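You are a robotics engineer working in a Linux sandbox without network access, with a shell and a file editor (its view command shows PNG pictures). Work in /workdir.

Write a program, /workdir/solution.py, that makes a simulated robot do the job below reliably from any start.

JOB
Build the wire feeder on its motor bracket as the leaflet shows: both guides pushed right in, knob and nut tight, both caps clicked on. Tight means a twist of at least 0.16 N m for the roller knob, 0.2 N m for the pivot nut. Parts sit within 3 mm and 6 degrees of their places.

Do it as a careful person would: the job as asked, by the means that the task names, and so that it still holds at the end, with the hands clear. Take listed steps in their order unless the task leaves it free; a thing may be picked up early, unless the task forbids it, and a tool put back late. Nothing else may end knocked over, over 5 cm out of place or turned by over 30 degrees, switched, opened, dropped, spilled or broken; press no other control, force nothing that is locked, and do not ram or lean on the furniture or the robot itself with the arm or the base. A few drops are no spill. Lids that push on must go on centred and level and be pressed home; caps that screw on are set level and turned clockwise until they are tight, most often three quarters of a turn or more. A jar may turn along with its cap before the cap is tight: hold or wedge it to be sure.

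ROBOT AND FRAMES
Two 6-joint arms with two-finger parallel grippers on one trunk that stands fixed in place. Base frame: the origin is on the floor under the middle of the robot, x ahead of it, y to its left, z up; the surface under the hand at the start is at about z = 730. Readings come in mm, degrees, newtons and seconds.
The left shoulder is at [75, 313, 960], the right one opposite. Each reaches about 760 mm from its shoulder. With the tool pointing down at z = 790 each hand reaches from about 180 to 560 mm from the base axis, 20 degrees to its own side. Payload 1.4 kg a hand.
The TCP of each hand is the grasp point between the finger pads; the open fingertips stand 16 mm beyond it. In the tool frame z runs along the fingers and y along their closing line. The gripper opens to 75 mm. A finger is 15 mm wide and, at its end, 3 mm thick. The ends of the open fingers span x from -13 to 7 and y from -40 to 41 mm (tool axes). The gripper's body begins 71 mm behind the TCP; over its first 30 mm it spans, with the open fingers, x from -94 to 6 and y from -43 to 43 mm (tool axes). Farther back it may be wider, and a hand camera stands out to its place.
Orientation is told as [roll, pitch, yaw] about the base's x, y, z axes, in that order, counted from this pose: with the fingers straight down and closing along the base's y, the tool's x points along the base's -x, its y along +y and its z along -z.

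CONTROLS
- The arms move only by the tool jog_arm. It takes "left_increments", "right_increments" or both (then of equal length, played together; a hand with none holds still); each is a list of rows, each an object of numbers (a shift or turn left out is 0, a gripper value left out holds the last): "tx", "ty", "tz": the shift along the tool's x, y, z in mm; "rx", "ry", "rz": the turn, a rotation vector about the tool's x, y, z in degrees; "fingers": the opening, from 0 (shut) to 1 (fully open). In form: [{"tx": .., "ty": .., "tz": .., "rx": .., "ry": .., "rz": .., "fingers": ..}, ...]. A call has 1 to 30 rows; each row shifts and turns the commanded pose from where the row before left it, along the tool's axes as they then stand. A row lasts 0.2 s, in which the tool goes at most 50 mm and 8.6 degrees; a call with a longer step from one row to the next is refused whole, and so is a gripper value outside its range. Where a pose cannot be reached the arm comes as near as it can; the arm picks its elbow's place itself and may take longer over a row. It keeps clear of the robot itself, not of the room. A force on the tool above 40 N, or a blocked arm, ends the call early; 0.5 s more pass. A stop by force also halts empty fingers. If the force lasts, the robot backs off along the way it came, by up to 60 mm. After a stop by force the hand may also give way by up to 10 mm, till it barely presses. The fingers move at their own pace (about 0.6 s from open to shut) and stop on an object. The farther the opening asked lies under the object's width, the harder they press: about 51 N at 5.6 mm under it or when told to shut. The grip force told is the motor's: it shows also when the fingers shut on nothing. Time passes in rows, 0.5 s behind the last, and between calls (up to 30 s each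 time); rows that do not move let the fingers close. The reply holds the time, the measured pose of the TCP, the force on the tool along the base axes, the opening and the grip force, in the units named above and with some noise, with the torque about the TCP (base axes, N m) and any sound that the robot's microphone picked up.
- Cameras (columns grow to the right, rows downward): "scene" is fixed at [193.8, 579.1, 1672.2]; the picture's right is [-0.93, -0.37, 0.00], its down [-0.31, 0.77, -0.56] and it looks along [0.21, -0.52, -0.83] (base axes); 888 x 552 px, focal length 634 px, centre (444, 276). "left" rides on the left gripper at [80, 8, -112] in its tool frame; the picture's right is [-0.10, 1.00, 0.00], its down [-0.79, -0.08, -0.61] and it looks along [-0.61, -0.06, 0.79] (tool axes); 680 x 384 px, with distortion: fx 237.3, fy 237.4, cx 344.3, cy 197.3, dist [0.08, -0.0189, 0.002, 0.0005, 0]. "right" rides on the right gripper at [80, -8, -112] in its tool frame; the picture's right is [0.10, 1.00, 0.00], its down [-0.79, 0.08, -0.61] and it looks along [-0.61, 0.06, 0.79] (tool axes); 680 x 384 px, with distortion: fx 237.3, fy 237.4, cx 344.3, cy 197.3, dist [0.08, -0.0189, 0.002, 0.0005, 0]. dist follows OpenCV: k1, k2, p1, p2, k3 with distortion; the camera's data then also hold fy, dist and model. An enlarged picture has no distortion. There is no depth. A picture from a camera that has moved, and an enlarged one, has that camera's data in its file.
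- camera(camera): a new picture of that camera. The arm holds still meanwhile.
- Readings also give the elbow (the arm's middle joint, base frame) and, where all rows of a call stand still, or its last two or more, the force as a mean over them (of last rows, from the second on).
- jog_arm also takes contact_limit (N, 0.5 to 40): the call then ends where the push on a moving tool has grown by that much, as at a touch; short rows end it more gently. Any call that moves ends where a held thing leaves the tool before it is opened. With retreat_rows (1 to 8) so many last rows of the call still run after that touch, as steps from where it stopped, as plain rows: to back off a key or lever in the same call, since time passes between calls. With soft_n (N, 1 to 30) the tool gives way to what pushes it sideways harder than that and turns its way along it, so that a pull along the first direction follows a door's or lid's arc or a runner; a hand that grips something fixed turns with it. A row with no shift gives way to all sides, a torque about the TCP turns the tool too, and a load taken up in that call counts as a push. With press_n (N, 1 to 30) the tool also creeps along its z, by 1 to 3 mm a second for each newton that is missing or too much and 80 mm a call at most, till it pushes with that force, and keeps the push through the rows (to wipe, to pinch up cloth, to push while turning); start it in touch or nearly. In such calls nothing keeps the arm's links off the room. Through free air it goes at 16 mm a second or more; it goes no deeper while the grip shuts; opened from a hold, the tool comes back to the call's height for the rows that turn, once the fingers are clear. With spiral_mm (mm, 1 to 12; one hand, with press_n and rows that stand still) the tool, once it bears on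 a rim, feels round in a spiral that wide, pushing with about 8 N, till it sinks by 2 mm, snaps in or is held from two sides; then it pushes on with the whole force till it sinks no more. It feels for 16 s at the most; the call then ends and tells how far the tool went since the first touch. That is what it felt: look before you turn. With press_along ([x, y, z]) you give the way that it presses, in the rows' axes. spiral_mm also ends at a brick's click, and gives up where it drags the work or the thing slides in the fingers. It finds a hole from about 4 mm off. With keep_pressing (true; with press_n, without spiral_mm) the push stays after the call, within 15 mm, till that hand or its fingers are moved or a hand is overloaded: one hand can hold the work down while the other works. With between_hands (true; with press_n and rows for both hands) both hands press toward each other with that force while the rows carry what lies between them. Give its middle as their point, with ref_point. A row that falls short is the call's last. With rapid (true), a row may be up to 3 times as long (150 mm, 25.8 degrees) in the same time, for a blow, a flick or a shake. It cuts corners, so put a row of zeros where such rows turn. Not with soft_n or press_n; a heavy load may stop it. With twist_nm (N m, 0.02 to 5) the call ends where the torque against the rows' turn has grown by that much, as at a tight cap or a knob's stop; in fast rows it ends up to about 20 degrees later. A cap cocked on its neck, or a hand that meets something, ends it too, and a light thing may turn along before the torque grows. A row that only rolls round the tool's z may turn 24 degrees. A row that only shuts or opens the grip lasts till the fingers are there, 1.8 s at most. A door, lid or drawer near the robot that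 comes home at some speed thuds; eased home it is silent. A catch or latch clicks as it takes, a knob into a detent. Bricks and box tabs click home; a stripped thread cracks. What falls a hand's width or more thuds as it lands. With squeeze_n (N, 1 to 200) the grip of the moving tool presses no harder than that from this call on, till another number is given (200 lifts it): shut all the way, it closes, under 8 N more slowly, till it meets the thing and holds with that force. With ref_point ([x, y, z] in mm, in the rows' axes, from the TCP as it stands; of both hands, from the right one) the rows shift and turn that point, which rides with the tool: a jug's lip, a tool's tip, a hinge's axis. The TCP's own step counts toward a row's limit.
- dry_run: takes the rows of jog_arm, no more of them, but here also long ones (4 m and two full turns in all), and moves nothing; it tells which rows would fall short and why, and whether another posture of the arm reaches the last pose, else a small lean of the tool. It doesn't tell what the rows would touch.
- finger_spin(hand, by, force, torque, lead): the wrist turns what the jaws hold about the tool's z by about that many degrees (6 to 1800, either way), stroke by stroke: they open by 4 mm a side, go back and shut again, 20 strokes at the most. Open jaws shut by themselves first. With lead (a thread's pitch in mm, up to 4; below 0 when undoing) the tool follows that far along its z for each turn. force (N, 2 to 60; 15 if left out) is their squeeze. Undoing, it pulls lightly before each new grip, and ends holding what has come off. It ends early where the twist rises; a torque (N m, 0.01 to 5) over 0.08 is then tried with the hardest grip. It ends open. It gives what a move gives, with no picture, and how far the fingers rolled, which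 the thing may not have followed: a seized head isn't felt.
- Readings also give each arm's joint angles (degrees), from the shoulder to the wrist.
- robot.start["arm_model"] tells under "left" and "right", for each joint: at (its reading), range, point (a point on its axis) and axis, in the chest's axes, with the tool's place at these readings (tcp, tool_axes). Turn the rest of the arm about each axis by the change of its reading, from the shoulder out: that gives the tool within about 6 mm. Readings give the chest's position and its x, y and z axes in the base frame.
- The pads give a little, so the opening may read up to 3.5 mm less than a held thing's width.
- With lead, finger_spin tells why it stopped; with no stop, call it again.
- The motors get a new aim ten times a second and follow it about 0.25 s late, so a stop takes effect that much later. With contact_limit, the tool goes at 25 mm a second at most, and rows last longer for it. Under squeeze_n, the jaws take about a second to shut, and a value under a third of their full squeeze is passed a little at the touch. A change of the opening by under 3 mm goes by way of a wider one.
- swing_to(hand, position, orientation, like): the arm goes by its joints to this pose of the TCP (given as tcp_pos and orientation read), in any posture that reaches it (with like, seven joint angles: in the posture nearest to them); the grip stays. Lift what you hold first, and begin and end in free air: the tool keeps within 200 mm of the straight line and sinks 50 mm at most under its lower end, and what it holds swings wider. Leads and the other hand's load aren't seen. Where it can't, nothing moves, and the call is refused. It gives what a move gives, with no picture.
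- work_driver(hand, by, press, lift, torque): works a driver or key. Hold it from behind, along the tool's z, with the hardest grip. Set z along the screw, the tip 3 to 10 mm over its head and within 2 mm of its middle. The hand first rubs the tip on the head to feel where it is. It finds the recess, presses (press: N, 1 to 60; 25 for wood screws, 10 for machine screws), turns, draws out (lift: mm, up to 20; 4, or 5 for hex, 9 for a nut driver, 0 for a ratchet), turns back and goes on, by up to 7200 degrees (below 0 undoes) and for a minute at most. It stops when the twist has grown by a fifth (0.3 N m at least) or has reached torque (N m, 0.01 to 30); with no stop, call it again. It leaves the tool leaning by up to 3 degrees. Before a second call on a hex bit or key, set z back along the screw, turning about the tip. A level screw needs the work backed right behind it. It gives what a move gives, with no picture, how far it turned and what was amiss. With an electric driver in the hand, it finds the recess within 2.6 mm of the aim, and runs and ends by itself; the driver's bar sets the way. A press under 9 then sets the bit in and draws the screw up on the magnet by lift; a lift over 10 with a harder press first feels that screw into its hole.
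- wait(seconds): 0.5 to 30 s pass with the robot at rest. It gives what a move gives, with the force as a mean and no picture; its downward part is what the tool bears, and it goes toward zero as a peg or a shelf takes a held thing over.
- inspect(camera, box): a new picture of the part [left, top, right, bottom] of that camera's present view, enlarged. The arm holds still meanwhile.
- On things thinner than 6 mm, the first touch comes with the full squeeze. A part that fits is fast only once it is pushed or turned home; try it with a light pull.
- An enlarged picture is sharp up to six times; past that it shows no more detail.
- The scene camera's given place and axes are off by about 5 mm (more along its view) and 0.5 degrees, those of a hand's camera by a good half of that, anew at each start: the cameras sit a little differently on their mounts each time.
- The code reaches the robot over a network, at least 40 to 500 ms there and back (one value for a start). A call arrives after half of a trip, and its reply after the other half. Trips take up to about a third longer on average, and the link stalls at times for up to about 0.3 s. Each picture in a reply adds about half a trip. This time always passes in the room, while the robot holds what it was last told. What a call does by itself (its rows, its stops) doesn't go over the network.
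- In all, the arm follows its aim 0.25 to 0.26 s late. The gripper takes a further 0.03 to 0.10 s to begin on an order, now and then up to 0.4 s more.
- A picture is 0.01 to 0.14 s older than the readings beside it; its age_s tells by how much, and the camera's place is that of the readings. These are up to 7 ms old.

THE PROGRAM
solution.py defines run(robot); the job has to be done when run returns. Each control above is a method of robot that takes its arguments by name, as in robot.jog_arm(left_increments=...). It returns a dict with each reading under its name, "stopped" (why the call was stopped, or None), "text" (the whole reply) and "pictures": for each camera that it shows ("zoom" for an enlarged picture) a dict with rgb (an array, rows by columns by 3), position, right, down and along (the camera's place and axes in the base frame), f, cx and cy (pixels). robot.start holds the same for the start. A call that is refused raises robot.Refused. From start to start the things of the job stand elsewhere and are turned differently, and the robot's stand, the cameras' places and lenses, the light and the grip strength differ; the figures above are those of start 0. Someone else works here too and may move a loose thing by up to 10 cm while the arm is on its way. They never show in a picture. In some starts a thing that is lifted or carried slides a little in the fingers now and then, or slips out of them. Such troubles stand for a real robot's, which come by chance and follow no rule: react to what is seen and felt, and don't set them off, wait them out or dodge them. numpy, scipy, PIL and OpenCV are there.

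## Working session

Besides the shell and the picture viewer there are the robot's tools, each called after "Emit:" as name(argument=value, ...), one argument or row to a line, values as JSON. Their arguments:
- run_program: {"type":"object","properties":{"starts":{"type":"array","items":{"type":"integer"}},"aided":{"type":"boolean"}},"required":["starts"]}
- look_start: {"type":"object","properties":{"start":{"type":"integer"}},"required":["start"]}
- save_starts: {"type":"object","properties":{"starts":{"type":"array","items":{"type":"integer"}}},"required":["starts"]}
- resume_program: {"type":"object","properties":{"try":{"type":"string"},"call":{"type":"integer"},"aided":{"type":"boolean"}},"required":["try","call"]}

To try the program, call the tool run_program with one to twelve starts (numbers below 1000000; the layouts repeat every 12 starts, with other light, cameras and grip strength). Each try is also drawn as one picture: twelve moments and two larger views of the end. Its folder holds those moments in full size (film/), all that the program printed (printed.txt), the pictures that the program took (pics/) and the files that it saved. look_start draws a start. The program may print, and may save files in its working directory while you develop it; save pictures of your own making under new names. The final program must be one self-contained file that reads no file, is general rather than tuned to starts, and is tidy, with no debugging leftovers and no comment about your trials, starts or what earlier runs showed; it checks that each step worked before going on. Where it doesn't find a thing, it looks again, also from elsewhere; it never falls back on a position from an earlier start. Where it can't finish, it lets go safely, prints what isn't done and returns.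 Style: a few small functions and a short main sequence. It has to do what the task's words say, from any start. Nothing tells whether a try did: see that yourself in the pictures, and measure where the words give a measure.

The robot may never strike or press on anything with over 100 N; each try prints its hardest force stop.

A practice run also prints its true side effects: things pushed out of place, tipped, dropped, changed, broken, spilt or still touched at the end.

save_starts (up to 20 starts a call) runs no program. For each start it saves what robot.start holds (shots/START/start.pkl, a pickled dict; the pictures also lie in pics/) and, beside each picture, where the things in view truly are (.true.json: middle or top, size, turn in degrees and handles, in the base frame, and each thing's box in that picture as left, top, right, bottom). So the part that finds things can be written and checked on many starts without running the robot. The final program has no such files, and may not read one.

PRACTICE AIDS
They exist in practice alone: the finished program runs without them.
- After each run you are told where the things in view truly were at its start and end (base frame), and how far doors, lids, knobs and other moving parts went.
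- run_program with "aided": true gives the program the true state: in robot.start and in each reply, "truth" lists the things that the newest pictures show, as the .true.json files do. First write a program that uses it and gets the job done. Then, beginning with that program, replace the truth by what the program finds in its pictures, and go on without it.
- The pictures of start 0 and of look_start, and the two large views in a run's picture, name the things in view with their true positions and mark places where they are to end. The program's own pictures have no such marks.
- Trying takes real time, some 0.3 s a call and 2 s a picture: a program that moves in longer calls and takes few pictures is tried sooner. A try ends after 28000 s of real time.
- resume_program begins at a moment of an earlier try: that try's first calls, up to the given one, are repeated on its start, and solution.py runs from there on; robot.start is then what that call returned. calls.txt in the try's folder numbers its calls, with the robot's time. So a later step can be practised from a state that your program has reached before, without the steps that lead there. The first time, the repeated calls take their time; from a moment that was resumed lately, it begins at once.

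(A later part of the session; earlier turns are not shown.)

```bash
cd /workdir/dev; cat src/40_* src/50_*
```

```text
# ---------------------------------------------------------------------------------------------- the arms

DOWN = np.diag([-1.0, 1, -1, 1])
WRIST_TO_TCP = np.array([44, 0, 166.3])
UPPER_ARM, FOREARM, FOREARM_BEND, WRIST_LINK = 264, np.hypot(245, 60), np.arctan2(60, 245), 74
PLATFORM_MIDDLE, PLATFORM_HALF_SIZE = np.array([0, 0, 823]), np.array([130, 600, 29])
PLATFORM_MARGIN, SHOULDER_MARGIN = 44, 50
HAND_CORNERS = np.array([(x, side * y, z) for side in (-1, 1)
                         for x, y, z in ((0, 46, 4), (88, 8, -127), (-90, 55, -68), (-54, 0, -205), (4, 54, -58))])
JOINT_RANGES = np.array([[-102, 102], [-62, 117], [22, 172], [-87, 87], [-87, 87], [-117, 117]])
JOINT_MARGINS = np.array([2, 2, 16, 2, 2, 2])
JOINT_STIFFNESS = np.radians([80, 80, 80, 20, 10, 10])


def tool_pose(root, joints):
    """The tool's pose, for one set of joint angles or many, of the arm that stands at `root`."""
    heading, shoulder, elbow, wrist, lean, roll = np.radians(np.nan_to_num(joints)).reshape(-1, 6).T
    pitch = shoulder + elbow + wrist - np.pi
    reach = (20j + UPPER_ARM * np.exp(1j * shoulder) + FOREARM * np.exp(1j * (shoulder + elbow - FOREARM_BEND))
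             - WRIST_LINK * np.exp(1j * pitch))
    poses = np.tile(HERE, (len(pitch), 1, 1))
    poses[:, :3, 3] = root + np.c_[reach.imag * np.cos(heading), reach.imag * np.sin(heading), reach.real]
    poses[:, :3, :3] = (Rotation.from_euler('ZYX', np.c_[heading, pitch, lean])
                        * Rotation.from_rotvec(np.outer(roll, Z))).as_matrix()
    return (poses @ DOWN @ shift(WRIST_TO_TCP)).reshape(*np.shape(joints)[:-1], 4, 4)


def joints_for(root, poses):
    """The joint angles for one tool pose or many; NaN where a pose is out of reach."""
    wrist = poses[..., :3, 3] - poses[..., :3, :3] @ WRIST_TO_TCP - root
    heading = np.arctan2(wrist[..., 1], wrist[..., 0])
    cos, sin = np.cos(heading)[..., None], np.sin(heading)[..., None]
    axes = poses[..., :3, :3] * [-1, 1, -1]
    ahead, aside = cos * axes[..., 0, :] + sin * axes[..., 1, :], cos * axes[..., 1, :] - sin * axes[..., 0, :]
    pitch = np.arctan2(ahead[..., 2], axes[..., 2, 2])
    out = np.hypot(wrist[..., 0], wrist[..., 1]) - 20 + WRIST_LINK * np.sin(pitch)
    up = wrist[..., 2] + WRIST_LINK * np.cos(pitch)
    with np.errstate(invalid='ignore'):
        bend = np.arccos((out ** 2 + up ** 2 - UPPER_ARM ** 2 - FOREARM ** 2) / (2 * UPPER_ARM * FOREARM))
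    shoulder = np.arctan2(out, up) - np.arctan2(FOREARM * np.sin(bend), UPPER_ARM + FOREARM * np.cos(bend))
    elbow = bend + FOREARM_BEND
    lean, roll = np.arcsin(np.clip(-aside[..., 2], -1, 1)), np.arctan2(aside[..., 0], aside[..., 1])
    return np.degrees(np.stack([heading, shoulder, elbow, pitch - shoulder - elbow + np.pi, lean, roll], -1))


def camera_pose(data):
    pose = shift(data['position'])
    pose[:3, :3] = Rotation.from_matrix(np.transpose([data['right'], data['down'], data['along']])).as_matrix()
    return pose


class Hand:
    """An arm with its gripper and camera. Its poses and joints are the readings, corrected by `offsets`."""

    def __init__(self, robot, name):
        self.robot, self.name, self.side = robot, name, 1 if name == 'left' else -1
        self.root = self.told_root = np.array([60.0, 300 * self.side, 960])
        self.offsets = np.zeros(6)
        self.friction = np.array([0.22, 0.85, 0.35, 0.4, 0.35, 0.35])
        self.held = None            # the pose, in the tool's frame, of the part between the fingers
        self.source = None          # the tool's pose when it took that part up
        self.bulk = HAND_POINTS     # points all over the hand and that part
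        self.barred = np.zeros((0, 6))  # the last postures that the arm would not take
        self.heard_snap = False
        self.lens = robot.start['pictures'][name]
        self.note(robot.start)
        self.ordered = self.motors
        self.mount = inv(self.pose) @ camera_pose(self.lens)

    def note(self, reply):
        told = {key: reply[f'{self.name}_{key}'] for key in ('tcp_pos', 'orientation', 'gripper_width')}
        axes = Rotation.from_euler('xyz', told['orientation'], degrees=True).as_rotvec(degrees=True)
        self.motors = joints_for(self.told_root, shift(told['tcp_pos']) @ turn(axes) @ DOWN)
        self.opening, self.reply = told['gripper_width'], reply
        self.heard_snap |= 'snap' in reply['text']

    @property
    def joints(self):
        return self.motors + self.offsets

    @property
    def pose(self):
        return tool_pose(self.root, self.joints)

    def leeway(self, poses, margins=JOINT_MARGINS):
        """What these tool poses leave to spare, in degrees or mm: to the joints' ends and to the robot itself."""
        motors = joints_for(self.root, poses) - self.offsets
        corners = placed(tool_pose(self.told_root, motors), HAND_CORNERS)
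        spares = [motors - JOINT_RANGES[:, 0] - margins, JOINT_RANGES[:, 1] - motors - np.minimum(margins, 2),
                  norm(np.maximum(np.abs(corners - PLATFORM_MIDDLE) - PLATFORM_HALF_SIZE, 0), axis=-1) - PLATFORM_MARGIN,
                  norm((corners - self.told_root)[..., :2], axis=-1) - SHOULDER_MARGIN,
                  norm(motors[..., None, :] - self.barred, axis=-1) - 5]
        return np.nan_to_num(np.concatenate(spares, -1).min(-1), nan=-90)

    def send(self, orders):
        """Leads the motors' aim through these joint angles, in as many rows as that takes."""
        aims = [self.ordered]
        for order in orders:
            step = to_step(inv(tool_pose(self.told_root, aims[-1])) @ tool_pose(self.told_root, order))
            aims += list(np.linspace(aims[-1], order, 2 + int(max(norm(step[:3]) / 46, norm(step[3:]) / 8.2)))[1:])
        for first in range(0, len(aims) - 1, 30):
            batch = aims[first:first + 31]
            steps = [to_step(inv(a) @ b) for a, b in itertools.pairwise(tool_pose(self.told_root, aim) for aim in batch)]
            rows = [dict(zip(('tx', 'ty', 'tz', 'rx', 'ry', 'rz'), step.tolist())) for step in steps]
            self.ordered = batch[-1]
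            self.jog(rows)

    def call(self, control, **arguments):
        try:
            return getattr(self.robot, control)(**arguments)
        except self.robot.Refused as refusal:
            self.ordered = self.motors
            raise Trouble(f'{control} was refused ({refusal})') from refusal

    def jog(self, rows, **options):
        self.note(self.call('jog_arm', **{f'{self.name}_increments': rows}, **options))
        if 'out of reach' in self.reply['text']:
            self.barred = np.vstack([self.barred[-3:], self.ordered])
        elif not self.reply['stopped']:
            return
        self.ordered = self.motors
        raise Trouble(self.reply['stopped'] or f'the {self.name} hand fell short')

    def drive(self, path, force=None):
        """Follows a path of joint angles, aiming ahead by what friction and the wanted force (or cycle of forces) take.

        Moves through free air (with no force given) refine what is known of the friction and of the motors' aim.
        """
        ways = np.clip(np.diff([self.joints, *path], axis=0) * len(path) / 0.1, -1, 1)
        orders = path - self.offsets + ways * self.friction
        if force is not None:
            nudged = tool_pose(self.root, path[-1] + np.eye(6)) - tool_pose(self.root, path[-1])
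            orders += np.resize(force, (len(path), 3)) @ np.degrees(nudged[:, :3, 3]).T / 1000 / JOINT_STIFFNESS
        self.send(np.clip(orders, *JOINT_RANGES.T))
        if force is None:
            short = path[-1] - self.joints
            if norm((tool_pose(self.root, path[-1]) - self.pose)[:3, 3]) > 20:
                log('short', short)
                self.relax()
                raise Trouble(f'something is in the way of the {self.name} hand')
            if norm(self.reply[f'{self.name}_force']) < 10:
                self.ordered = self.ordered - 0.45 * short
                self.friction = np.clip(self.friction + 0.1 * short.clip(-0.5, 0.5) * ways[-1], 0.1, 1.5)

    def follow(self, poses, force=None):
        poses = np.array(poses)
        within = self.leeway(poses, margins=0) > -1.5
        if not within[-1]:
            raise Trouble(f'the {self.name} hand cannot reach that far')
        self.drive(joints_for(self.root, poses[within]), force)

    def move(self, pose, pace=25, force=None):
        """Goes straight to a pose, by `pace` mm a row."""
        start = self.pose
        step = to_step(inv(start) @ pose)
        shares = np.linspace(0, 1, 2 + int(max(norm(step[:3]) / pace, norm(step[3:]) / 6)))[1:]
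        self.follow([start @ from_step(share * step) for share in shares], force)

    def home_in(self, pose):
        """Goes the last few mm to a pose, and again till the readings agree with it; eases off what it lands on."""
        above = np.inf
        for _ in range(3):
            self.move(pose, pace=5)
            log('at grip', to_step(inv(pose) @ self.pose))
            off = (self.pose - pose)[:3, 3]
            if norm(off * [0.7, 0.7, 1]) < 1.2:
                return
            if 4 < off[2] and 4 < above < np.inf:
                raise Trouble('the fingers have landed on something')
            above = min(above, off[2])
        if above > 1.2:
            self.move(shift(above * Z) @ self.pose)

    def raised(self, pose, height=TABLE):
        """A pose above this one with the whole hand over `height`, leant and shifted as the arm's reach demands."""
        lowest = carry(pose, self.bulk)[:, 2].min()
        pose = shift(0, 0, max(0, height - lowest)) @ pose
        if self.leeway(pose) > 0:
            return pose
        inward = unit((self.root - pose[:3, 3]) * [1, 1, 0])
        amounts = sorted(itertools.product((0, 6, 12, 20, 40, 80), (0, 4, 8, 14, 22, 32, 45)), key=sum)
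        options = np.array([shift(back * way) @ about(pose[:3, 3], turn(np.cross(Z, way), lean)) @ pose
                            for back, lean in amounts for way in (inward, X)])
        options[:, 2, 3] += np.maximum(max(height, lowest) - placed(options, self.bulk)[..., 2].min(-1), 0)
        return options[np.argmax(np.minimum(self.leeway(options), 0))]

    def travel(self, pose, height=TABLE + 125):
        """Goes to a pose by way of the given height: straight up, across by the joints, and straight down."""
        up, down = self.raised(self.pose, height), self.raised(pose, height)
        ends = joints_for(self.root, np.array([self.pose, up, down, pose]))
        across = np.linspace(ends[1], ends[2], 2 + int(norm(ends[2] - ends[1]) / 8))
        across = [self.raised(tool_pose(self.root, joints), height - 5) for joints in across]
        rise, descent = ([low @ from_step(share * to_step(inv(low) @ high)) for share in (0.08, 0.3, 0.65)]
                         if norm(high - low) > 5 else [] for low, high in ((self.pose, up), (pose, down)))
        self.follow(rise + across + descent[::-1] + [pose])

    def lift(self, by):
        self.move(self.raised(shift(by * Z) @ self.pose), pace=12)

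    def open_to(self, width):
        self.jog([{'fingers': float(np.clip(width / 75, 0, 1))}])

    def shut(self, squeeze=200):
        self.jog([{'fingers': 0}], squeeze_n=squeeze)

    def relax(self):
        """Takes the push off whatever the tool bears on."""
        self.send([self.motors])

    def let_go(self, room):
        self.relax()
        self.held, self.bulk = None, HAND_POINTS
        self.open_to(self.opening + room)

    def snap(self, points, margin):
        """A picture that shows these points and `margin` mm round them, as large as it can."""
        camera, lens = self.pose @ self.mount, self.lens
        seen = carry(inv(camera), points)
        seen = np.vstack([seen + margin * side for side in (X, -X, Y, -Y)])
        rays = np.clip(seen / np.maximum(seen[:, 2:], 1), [-1.3, -0.8, 1], [1.3, 0.8, 1])
        matrix = np.array([[lens['f'], 0, lens['cx']], [0, lens['fy'], lens['cy']], [0, 0, 1]])
        pixels = cv2.projectPoints(rays, np.zeros(3), np.zeros(3), matrix, np.array(lens['dist']))[0][:, 0]
        whole = np.array(lens['rgb'].shape[1::-1])
        half = whole / 2 * np.clip(np.max(np.ptp(pixels, axis=0) / whole), 1 / 6, 1)
        middle = np.clip((pixels.min(0) + pixels.max(0)) / 2, half, whole - half)
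        reply = self.call('inspect', camera=self.name, box=[*(middle - half).tolist(), *(middle + half).tolist()])
        return Picture(reply['pictures']['zoom'], camera, fingers_shape(self.opening).at(self.pose))


def finger_points(section, spacing, opening, stroke=0):
    """Points over both faces of both fingers between one cross-section and the next, as they open by `stroke`."""
    low, high = finger_sections(opening)[section:section + 2] + np.outer([0, 0.5, 0, 0.5], stroke * Y)
    rows = np.linspace(low, high, 1 + int(abs(high[0, 2] - low[0, 2]) / spacing))
    points = np.vstack([np.linspace(row[:2], row[2:], 2 + int(np.ptp(row[:, 0]) / spacing)).reshape(-1, 3) for row in rows])
    return np.vstack([points, points * [1, -1, 1]])


BODY_POINTS = np.vstack([finger_points(1, 19, 20, 25), list(itertools.product((-94, -44, 6), (-45, 0, 45), (-71, -100))),
                         list(itertools.product((74, 102), (-22, 22), (-108, -134)))])
HAND_POINTS = np.vstack([BODY_POINTS, [(0, -40, 16), (0, 40, 16)]])
CAMERA_PLACE = np.array([80.0, 0, -112])
SIGHT_POINTS = np.linspace((10, 0, -2), (50, 0, -65), 9)
# ---------------------------------------------------------------------------------------------- the bench

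PLATE = np.array([(x, y, z) for x in (-55, 55) for y in (-58, 58) for z in (66, 85)], float)


class Bench:
    """What is known of the work: the hands, the bracket with all that is on it, and the loose parts."""

    def __init__(self, robot):
        self.hands = [Hand(robot, 'left'), Hand(robot, 'right')]
        self.busy = self.hands[0]
        self.parts, self.mounted = leaflet(), []
        self.bare_bracket, self.bracket = bracket_shape(), None
        self.ground = Ground()

    def assembly(self, but=None):
        return self.bare_bracket + joined(part.shape.plain().at(part.seat) for part in self.mounted if part is not but)

    def loose(self):
        return [part for part in self.parts if part not in self.mounted]

    def obstacles(self, but=None):
        loose = [part.shape.plain().at(part.pose) for part in self.loose() if part.pose is not None and part is not but]
        return joined([self.assembly().plain().at(self.bracket), *loose])

    def make_way_for(self, hand):
        self.busy = hand
        for other in self.hands:
            if other is not hand:
                park(other)


def park(hand):
    place = hand.raised(shift(230, 440 * hand.side, 960) @ turn(Z, 40 * hand.side) @ DOWN)
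    if norm(hand.pose[:3, 3] - place[:3, 3]) > 30:
        hand.travel(place)


def calibrate_mount(hand):
    """Finds where the camera sits on the hand, from how it sees the open fingers."""
    edges = finger_edges(hand.opening)
    picture = hand.snap(carry(hand.pose, edges.edges[:, 0]), 5)
    picture.cover = Shape()
    guesses = [hand.pose @ shift(x, 0, -x) for x in (0, -3, 3)]
    tool, quality, _ = best_fit(edges, guesses, picture, 10, (6, 6, 6, 0.001, 0.001, 0.001))
    log('mount', hand.name, to_step(inv(hand.pose) @ tool), quality)
    if quality > 0.4:
        hand.mount = inv(tool) @ picture.camera


def spot_bracket(shape, picture):
    """The bracket's likeliest pose in a wide picture, and how well it fits there."""
    scale = picture.scale_on_table()
    dark = (colour_map(picture, Shape()) == GREY) & (picture.rgb.mean(2) < 110)
    near, far = (cv2.blur(dark.astype(np.float32), (int(span * scale),) * 2) for span in (130, 260))
    score, best = near - 0.7 * far, (HERE, 0.0)
    for _ in range(3):
        pixel = cv2.minMaxLoc(score)[3]
        cv2.circle(score, pixel, int(60 * scale), -1, -1)
        place = picture.on_level(np.array(pixel), TABLE + 35) - 35 * Z
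        guesses = [shift(place) @ turn(Z, heading) for heading in range(0, 360, 5)]
        fit = best_fit(shape, guesses, picture, 45, (15, 15, 15, 5, 5, 5), grain=2.5, tries=6)
        best = max(best, fit[:2], key=lambda fit: fit[1])
        if best[1] > 0.55:
            break
    return best


def find_bracket(bench):
    for ahead, hand in itertools.product((340, 270, 420), bench.hands):
        bench.make_way_for(hand)
        hand.travel(hand.raised(shift(ahead, 80 * hand.side, 950) @ turn(Y, -15) @ DOWN, TABLE + 165), TABLE + 165)
        area = [(ahead + x, y * hand.side, TABLE + 50) for x in (-60, 260) for y in (-220, 200)]
        pose, quality = spot_bracket(bench.assembly(), hand.snap(area, 0))
        log('spot', pose[:3, 3], quality)
        if quality > 0.45:
            bench.bracket = pose
            return
    raise Trouble('the bracket is not to be found')


def see_bracket(bench, hand, cover=Shape(), slack=6):
    """Finds the bracket near where it was, and else further off."""
    best = HERE, 0.0
    for slack, headings in ((slack, [0]), (max(slack, 40), range(-21, 22, 3))):
        picture = hand.snap(carry(bench.bracket, PLATE), slack)
        guesses = [bench.bracket @ turn(Z, heading) for heading in headings]
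        fit = best_fit(bench.assembly(), guesses, picture, slack, (9, 9, 9, 3, 3, 3), cover, grain=1 + slack / 40)
        best = max(best, fit[:2], key=lambda fit: fit[1])
        if best[1] > 0.55:
            break
    pose, quality = best
    log('bracket', hand.name, to_step(inv(bench.bracket) @ pose), quality)
    if quality < 0.38:
        raise Trouble('the bracket is not where it was')
    bench.bracket = pose
    for part in bench.mounted:
        if not part.round:
            see_swing(bench, part, picture, cover)


def swing_of(part):
    """How far the arm or the lever stands turned on its post, counterclockwise."""
    return to_step(inv(part.home) @ part.seat)[5]


def see_swing(bench, part, picture, cover):
    """Finds how the arm or the lever sits on its post, and moves the seats on it along."""
    cover = cover + bench.assembly(but=part).at(bench.bracket)
    guesses = [bench.bracket @ part.home @ turn(Z, angle) for angle in [swing_of(part), *np.arange(-9, 5, 1.5)]]
    pose, quality, _ = best_fit(part.shape, guesses, picture, 1, (1, 1, 1, 0.5, 0.5, 3), cover)
    log('swing', part.name, to_step(inv(bench.bracket @ part.home) @ pose), quality)
    if quality > 0.35:
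        for other in bench.parts:
            if other is part or other.rides == part.name:
                other.seat = inv(bench.bracket) @ pose @ inv(part.home) @ other.home


def bracket_views(hand, bracket, count):
    """Tool poses from which the camera sees the bracket, in postures as unlike each other as can be."""
    top = carry(bracket, 70 * Z)
    heading = np.degrees(np.arctan2(top[1] - 300 * hand.side, top[0] - 60))
    poses = np.array([shift(top) @ turn(Z, heading) @ turn(Y, -lean) @ turn(X, aside) @ turn(Z, roll) @ DOWN @ shift(back)
                      for lean in (0, 15, -15, 30) for aside in (0, -15, 15) for roll in (0, -80, 80)
                      for back in ((-20, 0, -95), (90, 0, -110))])
    poses = poses[(hand.leeway(poses) > 5) & [carry(pose, HAND_POINTS)[:, 2].min() > TABLE + 125 for pose in poses]]
    joints, chosen = joints_for(hand.root, poses) * [2, 2, 1, 1, 2, 1], [0]
    while len(chosen) < count:
        chosen.append(norm(joints[:, None] - joints[chosen], axis=2).min(1).argmax())
    return poses[[0] + sorted(chosen[1:], key=lambda k: joints[k, 5])]


def fit_offsets(bench, sightings):
    """Finds the arms' offsets with which all sightings agree on one level bracket, and the tips stay near their readings."""
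    def level(place):
        return shift(place[0], place[1], TABLE) @ turn(Z, place[2])

    def misfits(values):
        errors = dict(zip(bench.hands, values[3:].reshape(2, 9)))
        gaps = [error / [15, 8, 6, 1, 1, 1, 4, 3, 4] for error in errors.values()]
        for hand, motors, seen in sightings:
            tool = tool_pose(hand.told_root + errors[hand][:3], motors + errors[hand][3:])
            gaps.append(to_step(inv(level(values) @ shift(70 * Z)) @ tool @ seen @ shift(70 * Z)) * [1, 1, 1, 3, 3, 3])
            gaps.append((tool - tool_pose(hand.told_root, motors))[:3, 3] / 25)
        return np.concatenate(gaps)

    heading = np.degrees(np.arctan2(bench.bracket[1, 0], bench.bracket[0, 0]))
    found = least_squares(misfits, np.r_[bench.bracket[:2, 3], heading, np.zeros(18)], loss='soft_l1', f_scale=2)
    bench.bracket = level(found.x)
    for hand, error in zip(bench.hands, found.x[3:].reshape(2, 9)):
        hand.root, hand.offsets = hand.told_root + error[:3], error[3:]
    log('offsets', found.x, found.fun[18:].reshape(-1, 9)[:, :6].std(0))


def calibrate(bench):
    sightings = []
    for hand in bench.hands:
        bench.make_way_for(hand)
        for view in bracket_views(hand, bench.bracket, 6):
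            first = all(other is not hand for other, *_ in sightings)
            hand.travel(hand.raised(view, TABLE + 165) if first else view)
            if first:
                calibrate_mount(hand)
            see_bracket(bench, hand, slack=45 if first else 20)
            sightings.append((hand, hand.motors, inv(hand.pose) @ bench.bracket))
            fit_offsets(bench, sightings)
```

```bash
cd /workdir/dev; cat src/55_* src/60_*
```

```text
# ---------------------------------------------------------------------------------------------- finding the parts

DOUBTFUL, SURE = 0.2, 0.45


def identify(bench, hand, suspects, place, floor):
    """Looks closely at a blob and notes the suspect that fits it best, unless that fitted better elsewhere."""
    cover, best = bench.assembly().at(bench.bracket), (None, None, DOUBTFUL)
    for large in (False, True):
        group = [part for part in suspects if (part.size > 70) == large]
        if group and best[2] < 0.55:
            picture = hand.snap([place], 95 if large else 38)
            colours = colour_map(picture, cover)
            fits = [(part, *recognise(part, picture, colours, cover, place, floor)) for part in group]
            log('blob', place, [(part.name, round(float(sure), 2)) for part, _, sure in fits])
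            best = max(best, *fits, key=lambda fit: fit[2])
    part, pose, sure = best
    if part and sure > part.sure:
        part.pose, part.sure = pose, sure


def search(bench, hand, area, crowding):
    """Maps an area of the table and looks in it for the parts that are not surely known."""
    picture = hand.snap(area, 0)
    colours = colour_map(picture, bench.assembly().at(bench.bracket))
    bench.ground.learn(picture, colours)
    for colour, place, _ in blobs(picture, colours, crowding):
        suspects = [part for part in bench.loose() if part.colour == colour]
        known = joined(part.shape.plain().at(part.pose) for part in bench.loose()
                       if part.sure > SURE and colour in (GREY, part.colour))
        on_table = bench.ground.under(place, bench.ground.unseen) < 22
        if on_table and known.distance(place, 20) > 12 and any(part.sure < SURE for part in suspects):
            identify(bench, hand, suspects, place, TABLE + 5)


def survey(bench, wanted=None, crowding=0.6):
    """Searches the whole table, or till the wanted part is found."""
    for hand in bench.hands[::-1]:
        bench.make_way_for(hand)
        hand.open_to(75)
        for ahead, lean, near, far in ((230, 0, 150, 350), (380, 5, 320, 520), (490, 18, 480, 690)):
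            hand.travel(hand.raised(shift(ahead, 240 * hand.side, 945) @ turn(Y, -lean) @ DOWN, TABLE))
            for span in ((-50, 270), (230, 550)):
                search(bench, hand, [(x, y * hand.side, TABLE + 10) for x in (near, far) for y in span], crowding)
                if wanted and wanted.sure > SURE:
                    return


def viewpoints(bench, place, distance):
    """Hands and tool poses from which a place can be seen: the nearer hand first, and each from several sides."""
    for hand in sorted(bench.hands, key=lambda hand: norm(place - hand.root)):
        heading = np.degrees(np.arctan2(*(place - hand.root)[1::-1]))
        for roll in (0, 75, -75):
            poses = np.array([shift(place) @ turn(Z, heading) @ turn(Y, -lean) @ turn(Z, roll) @ DOWN
                              @ shift(0.45 * distance - 30, 0, -distance) for lean in (0, 15, -15, 30, 40)])
            for pose in poses[hand.leeway(poses) > 1][:1]:
                yield hand, hand.raised(pose, TABLE + 125)


def find_again(bench, part):
    """Looks for a part round where it was last, from several sides, and then all over the table."""
    if part.pose is not None:
        place = carry(part.pose, part.middle) * [1, 1, 0] + TABLE * Z
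        for hand, pose in itertools.islice(viewpoints(bench, place, 200), 4):
            bench.make_way_for(hand)
            hand.travel(pose)
            hand.open_to(75)
            search(bench, hand, place + 130 * spokes(8), 0.7)
            if part.sure > SURE:
                return
    survey(bench, part, crowding=1.1)
    if not part.sure:
        raise Trouble(f'the {part.name} is not to be found')


def see_loose(bench, hand, part):
    """Measures a loose part anew from close by, with the ground round it."""
    picture = hand.snap(carry(part.pose, part.corners), 20)
    cover = bench.obstacles(but=part)
    colours = colour_map(picture, cover)
    bench.ground.learn(picture, colours)
    lowest = carry(part.pose, part.corners)[:, 2].min()
    floor = lowest if lowest > TABLE + 50 else TABLE + 5
    pose, sure = recognise(part, picture, colours, cover, carry(part.pose, part.mark), floor, [part.pose])
    log('loose', part.name, pose[:3, 3], pose[:3, 2], 'moved', pose[:3, 3] - part.pose[:3, 3], sure)
    if sure < max(DOUBTFUL, part.sure / 2):
        part.sure = 0
        raise Trouble(f'the {part.name} is not where it was')
    part.pose, part.sure = pose, sure


def see_held(hand, part, cover=Shape(), on_post=False):
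    """Measures how the part sits between the fingers: near where it is thought to be, and else further off.

    Fingers that stand wider than they should may hold it askew, so then only a good fit counts.
    """
    if hand.opening < part.width - 5:
        raise Trouble(f'the {part.name} has slipped out')
    frame = hand.pose @ spun(hand.held, Y)
    spin = inv(frame) @ hand.pose @ hand.held
    near = (0, -6, 6) if on_post else (0, -6, 6, -12, 12, -18, 18)
    least = 0.4 if on_post else 0.48 if hand.opening > part.width - 0.5 else 0.27
    pose, quality, evidence = frame, 0.0, 0.0
    for slack, tilts, spins in ((4, near, [0]), (10, range(-60, 61, 6), range(-24, 25, 3))):
        picture = hand.snap(carry(frame @ spin, part.corners), slack + 2)
        guesses = [hand.pose @ about(11 * Z, turn(Y, tilt)) @ inv(hand.pose) @ frame @ turn(Z, angle)
                   for tilt in tilts for angle in ([0] if part.round else spins)]
        fit = best_fit(part.shape.at(spin), guesses, picture, slack, (4, 1, 4, 1.5, 5, 0.001 if part.round else 5), cover)
        log('held', part.name, (inv(hand.pose) @ fit[0])[:3, 3], to_step(inv(frame) @ fit[0]), *fit[1:])
        if fit[1] > least and fit[2] > 1.3 * evidence:
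            pose, quality, evidence = fit
        if on_post or quality > 0.5:
            break
    if not (quality or on_post):
        raise Trouble(f'the {part.name} is not to be seen between the fingers')
    hand.held = inv(hand.pose) @ pose @ spin
    hand.bulk = np.vstack([HAND_POINTS, carry(hand.held, part.corners)])


def see_on_post(bench, hand, part, heights):
    """How high over its seat the part sits on its post, looked for near these heights; None if it is not seen there.

    An arm or lever that has come to lie askew on the bracket counts as a loose part again.
    """
    see_bracket(bench, hand, part.shape.at(bench.bracket @ part.seat @ shift(heights[0] * Z)))
    seat = bench.bracket @ part.seat
    swings = [0] if part.round else sorted(range(-24, 25, 3), key=abs)
    guesses = np.array([seat @ shift(height * Z) @ turn(Z, angle) @ turn(Y, droop)
                        for height in heights for angle in swings for droop in (0, -6, 6)[:len(swings)]])
    picture = hand.snap(np.vstack(placed(guesses, part.corners)), 6)
    doubt = (0.7, 0.7, 3, 2, 2, 0.001 if part.round else 4)
    pose, quality, _ = best_fit(part.shape, guesses, picture, 2, doubt, bench.assembly().at(bench.bracket))
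    off = to_step(inv(seat) @ pose)
    log('seated', part.name, off, quality)
    if quality > 0.42 and norm(off[:2]) < 3 and norm(off[3:5]) < 4 + off[2] and abs(off[5]) < part.play:
        return off[2]
    if quality > 0.42 and not part.round:
        part.pose, part.sure = pose, quality
    return None


def height_on_post(bench, part):
    """The same for a part that was let go or lost near its seat, looked for from several sides if need be."""
    seat = bench.bracket @ part.seat
    heights, views = np.arange(0, part.travel, 2.5), viewpoints(bench, carry(seat, part.middle), 80)
    for hand, pose in [(bench.busy, None), *itertools.islice(views, 3)]:
        if part.sure or part.pose is None or norm((part.pose - seat)[:3, 3]) > part.travel + 25:
            break
        if pose is not None:
            bench.make_way_for(hand)
            hand.travel(pose)
        if pose is not None or not part.round:
            hand.open_to(60)
        near = pose is not None or norm((hand.pose - seat)[:3, 3]) < 100
        if near and (height := see_on_post(bench, hand, part, heights)) is not None:
            return height
    return None
# ---------------------------------------------------------------------------------------------- choosing grips

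SPINS = np.array([turn(Z, spin) for spin in range(0, 360, 15)])
STOPOVER_COST = 14


@functools.cache
def grips(part, hold):
    """Tool poses in the part's frame, by spin about the hold and by tilt and place of the pads, and their costs.

    A grip costs the more, the shorter the line that the pads hold, and if the fingers hide a long part's far end.
    A grip on a second hold is so safe that it takes something off the cost of the stopover.
    """
    poses = np.array([shift(point) @ turn(Y, tilt) @ DOWN @ shift(0, 0, -depth) for tilt in np.arange(-180, 180, 7.5)
                      for point in np.linspace(*hold.ends, 5)[1:-1] for depth in (11, 13)])
    x, _, z = np.moveaxis(placed(inv(poses), np.linspace(*hold.ends, 20)), -1, 0)
    held = np.clip(np.minimum(np.minimum(16 - z, 6 - x), (x - z + 21) * 0.7) / 4, 0, 1).mean(-1)
    tools = hold.frame @ SPINS[:, None] @ poses
    points = np.vstack([finger_points(0, 4, hold.width + 3, 8), BODY_POINTS])
    free = np.array([part.shape.distance(placed(row, points), 2).min(-1) > 1 for row in tools[:1 if part.round else None]])
    free = free & ((np.abs(SPINS[:, :1, 0]) > 0.99) | (not hold.flat))
    hidden = fingers_shape(hold.width).hides(placed(inv(tools), 0.7 * part.middle[None]).reshape(-1, 3), CAMERA_PLACE)
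    extra = 8 * hidden.reshape(free.shape) if hold is part.holds[0] else -8
    return tools, np.where(free, 1.2 / (held + 0.01) ** 2, np.inf) + extra


def levelled(part, pose):
    """The pose with its y level, as far as the part is round or the fingers roll it that way as they shut."""
    if part.round:
        return spun(pose, np.cross(Z, pose[:3, 2]))
    if part.height and abs(pose[2, 1]) < 0.42:
        return pose @ about(part.middle, turn(X, -np.degrees(np.arctan(pose[2, 1] / pose[2, 2]))))
    return pose


def reach_costs(hand, tools, opening, stroke, clearance):
    """What it costs to have the tool at each of these poses; infinite where it is out of reach or hits something."""
    costs = np.full(tools.shape[:-2], np.inf)
    able = (tools[..., 2, 2] < -0.55) & (np.abs(tools[..., 2, 1]) < 0.35)
    able[able] = hand.leeway(tools[able]) > 2
    tools = tools[able]
    total = (np.degrees(np.arccos(-tools[:, 2, 2].clip(-1, 1))) / 25) ** 2 + (tools[:, 2, 1] / 0.15) ** 2
    total += (16 / (hand.leeway(tools) + 3)) ** 2 + (60 / joints_for(hand.root, tools)[:, 2]) ** 3
    for points, least, ample in ((finger_points(0, 5, opening, stroke), 0.7, 5), (BODY_POINTS, 3, 15), (SIGHT_POINTS, 0, 5)):
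        gap = clearance(placed(tools, points), ample).min(-1).clip(0)
        total += np.where(gap < least, np.inf, 6 * (1 - gap / ample) ** 2)
    costs[able] = total
    return costs


def table_costs(bench, hand, part, pose, tools, obstacles):
    """What each grip costs where the part lies on the table in this pose. The map is too rough to rule one out."""
    corners, tools = carry(pose, part.corners), pose @ tools
    floor, table = corners[:, 2].min(), np.min(corners[:, 2] - bench.ground.under(corners, bench.ground.boards))
    costs = reach_costs(hand, tools, part.width, 12,
                        lambda points, limit: np.minimum(obstacles.distance(points, limit), 2 * (points[..., 2] - floor + 1)))
    able = np.isfinite(costs)
    points = placed(tools[able], np.vstack([finger_points(0, 8, part.width + 8, 8), BODY_POINTS]))
    sunk = table + bench.ground.under(points, bench.ground.tops) - points[..., 2]
    costs[able] += 4 * np.clip(sunk.max(-1), 0, 8)
    return costs


def ways_up(part):
    """How the part can sit on its seat: as it is and, if it fits either way up, turned over."""
    return [HERE, shift(part.height * Z) @ turn(X, 180)][:2 if part.height else 1]


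def seat_costs(bench, hand, part, tools):
    """What each grip costs on each of the part's seats, which the hand must also be able to come up to."""
    poses = np.array([bench.bracket @ part.seat @ way_up @ tools for way_up in ways_up(part)])
    before = shift(bench.bracket[:3, :3] @ part.seat[:3, 2] * (part.travel + 10) + 5 * Z) @ poses
    costs = reach_costs(hand, poses, part.holds[0].width, 6, bench.assembly().at(bench.bracket).distance)
    return np.where(hand.leeway(before) > 1, costs, np.inf)


def any_spin(part, costs):
    return costs.min(0, keepdims=True) if part.round else costs


def free_spots(bench):
    """The roomiest places on the table to the left, in the middle and to the right, within easy reach."""
    ground = bench.ground
    for aside in (200, 0, -200):
        merit = np.minimum(ground.room, 70) - norm((ground.places[..., :2] - [370, aside]) / [25, 30], axis=2) ** 2
        cell = np.unravel_index(merit.argmax(), merit.shape)
        if ground.room[cell] > 25:
            yield np.array([*ground.places[cell][:2], TABLE + ground.filled[cell]])


class Routes:
    """The ways in which a part can get to its seat: in one grip, or laid down and taken anew in between."""

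    def __init__(self, bench, part):
        self.bench, self.part = bench, part
        self.tools, self.prices = (np.concatenate(each, 1) for each in zip(*(grips(part, hold) for hold in part.holds)))
        self.holds = np.repeat(part.holds, self.prices.shape[1] // len(part.holds))
        self.direct = np.array([any_spin(part, seat_costs(bench, hand, part, self.tools).min(0)) for hand in bench.hands])
        self.direct[..., self.holds != part.holds[0]] = np.inf

    def resting_places(self):
        """Groups of poses on free spots: first one at rest, then those from which the part topples into it."""
        part, ground, obstacles = self.part, self.bench.ground, self.bench.obstacles(but=self.part)
        rests = [levelled(part, rest) for rest in resting_turns(part)]
        upright = min(rests[0][2, 2], abs(part.pose[2, 2]) if part.height else part.pose[2, 2])
        rests = [rest for rest in rests if rest[2, 2] > upright - 0.1]
        for spot, rest, heading in itertools.product(free_spots(self.bench), rests, range(0, 360, 30)):
            leans = (0, -20, 20) if part.size < 40 and rest[2, 2] > -0.9 else [0]
            poses = [laid(part, turn(Z, heading) @ turn(Y, lean) @ rest, spot) for lean in leans]
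            corners = carry(poses[0], part.corners)
            level = np.all(ground.under(corners, ground.filled) == spot[2] - TABLE)
            if level and ground.under(corners, ground.room).min() > 10 and obstacles.distance(corners, 12).min() > 10:
                yield poses

    def stopovers(self):
        """Poses in which the part may be let go, the cost of the way on from each, and that from each grip."""
        bench, part = self.bench, self.part
        groups, obstacles = [[part.pose], *self.resting_places()], bench.obstacles(but=part)
        poses, sizes = np.vstack(groups), [len(group) for group in groups]
        at_rest = np.repeat(np.cumsum(sizes) - sizes, sizes)
        costs = np.array([[any_spin(part, table_costs(bench, hand, part, pose, self.tools, obstacles))
                           for hand in bench.hands] for pose in poses])
        onward = self.direct
        for _ in range(4):
            remaining = (costs + self.prices + onward).min((1, 2, 3))[at_rest] + STOPOVER_COST
            onward = np.minimum(self.direct, (costs.T + remaining).T.min(0))
        return poses, remaining, onward

    def first_grip(self, *favoured):
        """The hand and the grip that begin the cheapest way. What has been tried before costs more."""
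        bench, part = self.bench, self.part
        part.pose = levelled(part, part.pose)
        costs = np.array([table_costs(bench, hand, part, part.pose, self.tools, bench.obstacles(but=part)) + self.prices
                          for hand in bench.hands])
        for hand, tool, weight in part.tried + list(favoured):
            unlike = norm((part.pose @ self.tools - tool) * [1, 1, 1, 0.005], axis=(-2, -1))
            costs[bench.hands.index(hand)] += weight * np.maximum(1 - unlike, 0)
        totals = costs + self.direct
        if totals.min() > costs.min() + 4 + STOPOVER_COST:
            totals = costs + self.stopovers[2]
        which, *grip = np.unravel_index(totals.argmin(), totals.shape)
        log('plan', part.name, totals.min(), 'direct', (costs + self.direct).min(), 'here', costs.min(), which, 'spin', grip[0] * 15, 'tilt', grip[1] % 288 // 6 * 7.5 - 180, grip[1] % 6, 'hold', grip[1] // 288)
        if np.isinf(totals.min()):
            part.sure = 0
            raise Trouble(f'neither hand can take the {part.name} as it lies')
        part.hold = self.holds[grip[1]]
        return bench.hands[which], self.tools[tuple(grip)]

    def best_seat(self, hand):
        """The pose on its seat to which the held part is best brought, and what that costs."""
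        spins = SPINS if self.part.round else SPINS[:1]
        costs = seat_costs(self.bench, hand, self.part, spins @ inv(hand.held))
        if self.part.torque:
            costs += 2 * sum(np.isinf(np.roll(costs, steps, 1)) for steps in range(1, 9))
        way_up, spin = np.unravel_index(costs.argmin(), costs.shape)
        return ways_up(self.part)[way_up] @ spins[spin], costs.min() if self.part.hold is self.holds[0] else np.inf

    def best_stopover(self, hand):
        """The tool's pose in which the held part is best laid down; a free spot is better than where it came from."""
        poses, remaining, _ = self.stopovers
        spins, obstacles = SPINS if self.part.round else SPINS[:1], self.bench.obstacles(but=self.part)
        costs = np.array([table_costs(self.bench, hand, self.part, pose, spins @ inv(hand.held) @ shift(-2 * Z), obstacles)
                          for pose in poses]) + np.minimum(remaining, 200)[:, None]
        costs[0] += STOPOVER_COST
        if np.isinf(costs.min()):
            return hand.source
        which, spin = np.unravel_index(costs.argmin(), costs.shape)
        log('stopover', poses[which][:3, 3], poses[which][:3, 2], costs.min(), remaining[which])
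        return poses[which] @ spins[spin] @ inv(hand.held)
```

```bash
cd /workdir/dev; cat src/70_* src/80_* src/90_*
```

```text
# ---------------------------------------------------------------------------------------------- handling the parts

SEARCH = np.array([(0, 0), (0.8, 0), (-0.8, 0), (1.6, 0), (-1.6, 0), (0, 1), (0, -1), (2.5, 0), (-2.5, 0)])
TWISTS = (0, 2.5, -2.5, 5, -5)


def hover_over(bench, part, routes):
    """Brings a hand over the part, looking and choosing anew till the choice holds. Returns the hand and its grip."""
    hand, grip = routes.first_grip()
    for stubborn in (8, 16, 32, 64):
        chosen, tool = hand, part.pose @ grip
        part.tried.append((hand, tool, 4))
        bench.make_way_for(hand)
        hand.travel(hand.raised(shift(65 * Z) @ tool))
        hand.open_to(part.width + 12)
        see_loose(bench, hand, part)
        hand, grip = routes.first_grip((hand, tool, -stubborn))
        if hand is chosen and norm(to_step(inv(tool) @ part.pose @ grip)) < 30:
            return hand, grip
    raise Trouble(f'the {part.name} looks different from every side')


def close_on(hand, part):
    """Shuts the fingers on the part that lies between them, which centres it and sets it square to them."""
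    frame = part.hold.frame @ shift(part.hold.ends.mean(0))
    hold = inv(hand.pose) @ part.pose @ frame
    hand.shut()
    log('closed', hand.opening, hand.reply[hand.name + '_gripper_force'])
    if not -4 < hand.opening - part.width < 1.5:
        hand.open_to(part.width + 12)
        raise Trouble(f'the fingers missed the {part.name}')
    hand.held = aimed(shift(-hold[:3, 3] * Y) @ hold, Z, hold[:3, 2] * [1, 0, 1]) @ inv(frame)
    part.sure = 0


def pick(bench, hand, part, grip):
    """Takes up the part that the hand hovers over."""
    tool = part.pose @ grip
    hand.move(hand.raised(shift(25 * Z) @ tool), pace=12)
    picture = hand.snap(carry(part.pose, part.corners), 8)
    pose, quality, _ = settle(part, part.pose, picture, 5, bench.obstacles(but=part))
    change = carry(pose, part.hold.middle) - carry(part.pose, part.hold.middle)
    log('near', change, quality)
    if quality < 0.3 or norm(change) > 8:
        raise Trouble(f'the {part.name} has moved')
    hand.move(shift(change + 5 * Z) @ tool, pace=6)
    hand.home_in(shift(change) @ tool)
    part.pose, hand.source = pose, shift(change) @ tool
    close_on(hand, part)
    hand.lift(35)
    see_held(hand, part)


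def release(hand, part, room=10):
    part.pose = hand.pose @ hand.held
    hand.let_go(room)
    hand.lift(28)


def lay_down(hand, part, tool):
    hand.travel(hand.raised(shift(12 * Z) @ tool))
    hand.move(shift(-3 * Z) @ tool, pace=3, force=np.zeros(3))
    release(hand, part, room=22)


def free_hand(bench, part):
    """Ends a hold that came to nothing: a part that is well on its post stays there, another goes back on the table."""
    hand, seat = bench.busy, bench.bracket @ part.seat
    if hand.held is not None:
        *aside, height = carry(inv(seat) @ hand.pose @ hand.held, part.hold.middle) - part.hold.middle
        if hand.opening < part.width - 5 or norm(aside) < 4 and -5 < height < 2.5 + part.round * part.travel / 2:
            release(hand, part)
        else:
            if norm(aside) < 25 and -5 < height < part.travel + 8:
                hand.move(shift(seat[:3, 2] * (part.travel + 10 - height)) @ hand.pose, pace=3, force=np.zeros(3))
            lay_down(hand, part, Routes(bench, part).best_stopover(hand))


def off_seat(bench, hand, part, goal, on_post):
    """How far the held part's leading end is beside its seat's axis, and how high over its seat."""
    see_bracket(bench, hand, part.shape.at(hand.pose @ hand.held))
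    see_held(hand, part, bench.assembly().at(bench.bracket), on_post)
    nose = part.corners[:, 2].min() * Z
    off = inv(bench.bracket @ part.seat) @ hand.pose @ hand.held @ inv(goal)
    *aside, height = carry(off, nose) - nose
    log('off', np.array(aside), height, to_step(off)[3:], hand.reply[hand.name + '_force'])
    if on_post and (angle_between(off[:3, 2], Z) > 10 or angle_between(bench.bracket[:3, 2], Z) > 5):
        raise Trouble(f'the {part.name} sits askew')
    return np.array(aside), height


def insert(bench, hand, part, goal):
    """Feeds the held part onto its seat, looking after each step.

    Where it misses, it backs off and tries beside that; where it binds, it is wiggled, and then turned a little.
    """
    home = 7.5 if part.torque else 3 if part.clicks else 0.8
    held, last, outside, stuck, misses, jams = hand.held, np.inf, 0, 0, 0, 0
    for _ in range(64):
        aside, height = off_seat(bench, hand, part, goal, last < part.travel - 3)
        stuck = stuck + 1 if abs(last - height) < 1 and height < part.travel + 3 else 0
        outside = outside + 1 if height > part.travel + 1 else 0
        last, entered, seat = height, height < part.travel - 3, bench.bracket @ part.seat
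        if stuck > (0 if height < home else 1 if height < 2 else 3 if height < 4.5 else 9):
            return
        worked_loose = angle_between(held[:3, 2], hand.held[:3, 2]) > 20
        if worked_loose or outside > 16 or misses == len(SEARCH) or jams == (2 if part.round else len(TWISTS)):
            break
        beside, twisted = SEARCH[misses] @ (inv(seat) @ spun(seat, hand.pose[:3, 1]))[:2, :2].T, turn(Z, TWISTS[jams])
        force = np.r_[np.clip(0.5 * stuck * (beside - aside), -2, 2), -(1.2 + 0.8 * seat[2, 2]) * stuck]
        step, pace = 5 if height < part.travel + 6 else height - part.travel - 3, 2.5
        if stuck > 3:
            step, force, last = -3, np.zeros(3), height + 9
            misses, jams = misses + (not entered), jams + entered
        elif stuck > 1 and entered:
            force, pace = force + 2.5 * spokes(8), 0.33
        elif part.travel + 1 < height < part.travel + 6 and norm(aside - beside) > 1.5:
            step, last = height - part.travel - 2.5, np.inf
        target = seat @ shift(*beside, max(height - step, -1.5)) @ twisted @ goal @ inv(hand.held)
        hand.move(target, pace, force @ seat[:3, :3].T if min(height, height - step) < part.travel + 2 else None)
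    raise Trouble(f'the {part.name} does not go on')


def press(bench, hand, part, goal):
    """Presses a cap harder and harder; tells whether it was heard to snap on, or else is seen to be right down."""
    for force in range(6, 28, 3):
        if not hand.heard_snap:
            hand.move(hand.pose, force=-force * Z)
            log('press', force)
    return hand.heard_snap or off_seat(bench, hand, part, goal, True)[1] < 0.8


def put_on(bench, hand, part, goal):
    """Brings the held part home, or starts it on its thread, and lets it go."""
    hand.heard_snap = False
    insert(bench, hand, part, goal)
    if part.clicks:
        part.fast = press(bench, hand, part, goal)
    if part.torque:
        hand.follow(swing(bench, hand, part, hand.pose, -1), force=-2 * Z)
    release(hand, part)


def fetch(bench, part):
    """Takes the loose part, and either puts it on or lays it down so that it can be taken better."""
    if not part.sure:
        find_again(bench, part)
    routes = Routes(bench, part)
    hand, grip = hover_over(bench, part, routes)
    pick(bench, hand, part, grip)
    goal, cost = routes.best_seat(hand)
    log('seat cost', cost)
    if np.isinf(cost):
        lay_down(hand, part, routes.best_stopover(hand))
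    else:
        hand.travel(bench.bracket @ part.seat @ shift((part.travel + 10) * Z) @ goal @ inv(hand.held))
        put_on(bench, hand, part, goal)


def reach_for(bench, hand, part, grip, height):
    """Brings the open fingers over a part that is on its post."""
    bench.make_way_for(hand)
    hand.travel(hand.raised(shift(25 * Z) @ bench.bracket @ part.seat @ shift(height * Z) @ grip))
    hand.open_to(part.width + 12)


def straddle(bench, hand, part, grip, height):
    """Sets the open fingers round a part that is on its post; returns its height as it is seen now."""
    height = see_on_post(bench, hand, part, [height])
    if height is None:
        raise Trouble(f'the {part.name} is not to be seen on its post')
    part.pose = bench.bracket @ part.seat @ shift(height * Z)
    hand.home_in(part.pose @ grip)
    return height


def post_grip(bench, part):
    """The hand and the grip with which the part is best held on its post, and can be turned there the farthest."""
    part.hold = part.holds[0]
    tools, prices = grips(part, part.hold)
    costs = np.array([seat_costs(bench, hand, part, tools)[0] for hand in bench.hands]) + prices
    merits = np.sum(1 / (costs + 5), 1) if part.torque else -costs.min(1)
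    which, grip = np.unravel_index(merits.argmax(), merits.shape)
    return bench.hands[which], tools[costs[which, :, grip].argmin(), grip]


def push_home(bench, part, height):
    """Grips a part anew that is on its post but not home, and brings it there."""
    hand, grip = post_grip(bench, part)
    reach_for(bench, hand, part, grip, height)
    straddle(bench, hand, part, grip, height)
    close_on(hand, part)
    put_on(bench, hand, part, HERE)
# ---------------------------------------------------------------------------------------------- the knob and the nut

def swing(bench, hand, part, tool, way):
    """The tool poses, 7.5 degrees apart, through which the hand can turn about the part's seat from this one."""
    axis = bench.bracket @ part.seat
    poses = np.array([axis @ turn(Z, way * angle) @ inv(axis) @ tool for angle in np.arange(0, 230, 7.5)])
    obstacles = bench.assembly().at(bench.bracket)
    free = np.isfinite(reach_costs(hand, shift(3 * Z) @ poses, part.width, 8, obstacles.distance))
    return poses[:1 + np.argmin(np.r_[free[1:], False])]


def twist(hand):
    """The clockwise twist of the tool beyond the wrist's friction, from the told torque and the last joint's lag."""
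    lag = (hand.motors - hand.ordered)[5]
    return (hand.reply[f'{hand.name}_torque'][2] + lag * JOINT_STIFFNESS[5]) / 2 - 0.1


def wind_up(bench, part, height, way):
    """Brings a hand over the part, turned as far as it goes against the given way. Returns the hand and its grip."""
    hand, grip = post_grip(bench, part)
    seat = bench.bracket @ part.seat
    grip = inv(seat) @ swing(bench, hand, part, seat @ grip, -way)[-1]
    reach_for(bench, hand, part, grip, height)
    return hand, grip


def tighten(hand, part, stroke):
    """Makes a stroke step by step; tells whether the part resisted with well over its torque."""
    excess = []
    for pose in stroke[1:]:
        hand.follow([pose], force=-Z)
        excess.append(max(0, twist(hand) - part.torque))
        log('tighten', twist(hand), hand.reply[f'{hand.name}_torque'][2], hand.opening, hand.pose[2, 3] - pose[2, 3])
        if hand.opening < part.width - 4:
            break
        if sum(excess[-6:]) > 0.4:
            return True
    return False


def swung_under(bench, part):
    """The part that this one will clamp, if it has swung out of line."""
    for other in bench.mounted:
        if other.name == part.clamps and abs(swing_of(other)) > (1.6 if part.fast else 1.2):
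            return other
    return None


def screw(bench, part, height):
    """Runs a part that sits on its thread down, stroke by stroke, and tightens it."""
    hand, grip = wind_up(bench, part, height, -1)
    stiff = False
    for _ in range(30):
        height = straddle(bench, hand, part, grip, height)
        if swung_under(bench, part):
            return hand.lift(28)
        stroke = swing(bench, hand, part, hand.pose, -1)
        if height > 1.8 and not stiff:
            hand.shut(25)
            hand.follow(stroke, force=-2 * Z)
            stiff = twist(hand) > part.torque
            log('stroke', len(stroke), twist(hand), hand.opening)
        else:
            hand.shut()
            part.fast = tighten(hand, part, stroke)
        hand.relax()
        hand.open_to(part.width + 12)
        if part.fast:
            return hand.lift(28)
        hand.follow(stroke[norm(stroke - hand.pose, axis=1)[:, 1].argmin()::-1])
    raise Trouble(f'the {part.name} does not get tight')


def undo(bench, part, height):
    """Loosens a tight part by one stroke."""
    hand, grip = wind_up(bench, part, height, 1)
    straddle(bench, hand, part, grip, height)
    close_on(hand, part)
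    part.fast = False
    hand.follow(swing(bench, hand, part, hand.pose, 1), force=np.zeros(3))
    release(hand, part)


def straighten(bench, arm):
    """Swings the pressure arm to where the bearing and the lever have room, by closing the fingers on its fork."""
    tips = np.array([shift(92, 0, 21) @ spin @ turn(Y, tilt) @ DOWN @ shift(-16 * Z)
                     for spin in SPINS[::12] for tilt in range(-45, 46, 15)])
    obstacles = bench.assembly(but=arm).at(bench.bracket)
    costs = [reach_costs(hand, bench.bracket @ arm.home @ tips, 14, 34, obstacles.distance) for hand in bench.hands]
    which, tip = np.unravel_index(np.argmin(costs), np.shape(costs))
    hand = bench.hands[which]
    bench.make_way_for(hand)
    hand.travel(shift(25 * Z) @ bench.bracket @ arm.home @ tips[tip])
    for _ in range(6):
        hand.open_to(48)
        see_bracket(bench, hand)
        log('straighten', swing_of(arm))
        if abs(swing_of(arm)) < 0.8:
            return hand.lift(25)
        hand.home_in(bench.bracket @ arm.home @ tips[tip])
        hand.shut(7)
    hand.open_to(48)
    raise Trouble(f'the {arm.name} does not swing back')
# ---------------------------------------------------------------------------------------------- the job

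def advance(bench, part):
    """Looks how far the part has got and takes the next step with it; tells whether it is mounted as it should be."""
    free_hand(bench, part)
    height = height_on_post(bench, part)
    swung = swung_under(bench, part)
    if height is None and part.fast:
        raise Trouble(f'the {part.name} is not to be seen on its post')
    if height is None:
        fetch(bench, part)
    elif swung and (part.fast or height < 0.6) or part.torque and part.fast and height > 2.5:
        undo(bench, part, height)
    elif swung:
        straighten(bench, swung)
    elif part.torque and not part.fast:
        screw(bench, part, height)
    elif height > (2.5 if part.fast else 1.5) or part.clicks and not part.fast:
        push_home(bench, part, height)
    else:
        return True
    return False


def persist(step, *arguments, tries=4):
    """Repeats a step until it neither reports trouble nor asks to go on; tells whether it came to that."""
    troubles = []
    for _ in range(tries):
        try:
            checkpoint(getattr(arguments[-1], 'name', ''), arguments[0])
            if step(*arguments) is not False:
                return True
        except Trouble as trouble:
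            log('TROUBLE', trouble)
            print(f'Trouble: {trouble}.')
            troubles.append(str(trouble))
            if troubles.count(str(trouble)) > 6:
                break
    return False


def mount(bench, part):
    if part in bench.mounted:
        bench.mounted.remove(part)
        part.pose = bench.bracket @ part.seat
    if not persist(advance, bench, part, tries=25):
        persist(free_hand, bench, part)
        return False
    bench.mounted.append(part)
    return True


def run(robot):
    bench = Bench(robot)
    guides = bench.parts[:2]    # nothing holds them in, so they are looked at once more at the end
    if all(persist(step, bench) for step in (find_bracket, calibrate, survey)):
        for part in bench.parts + guides:
            if not mount(bench, part):
                break
    persist(park, bench.busy)
    missing = [part.name for part in bench.loose()]
    print(f'Not done: {", ".join(missing)}.' if missing else 'The wire feeder is built.')
```

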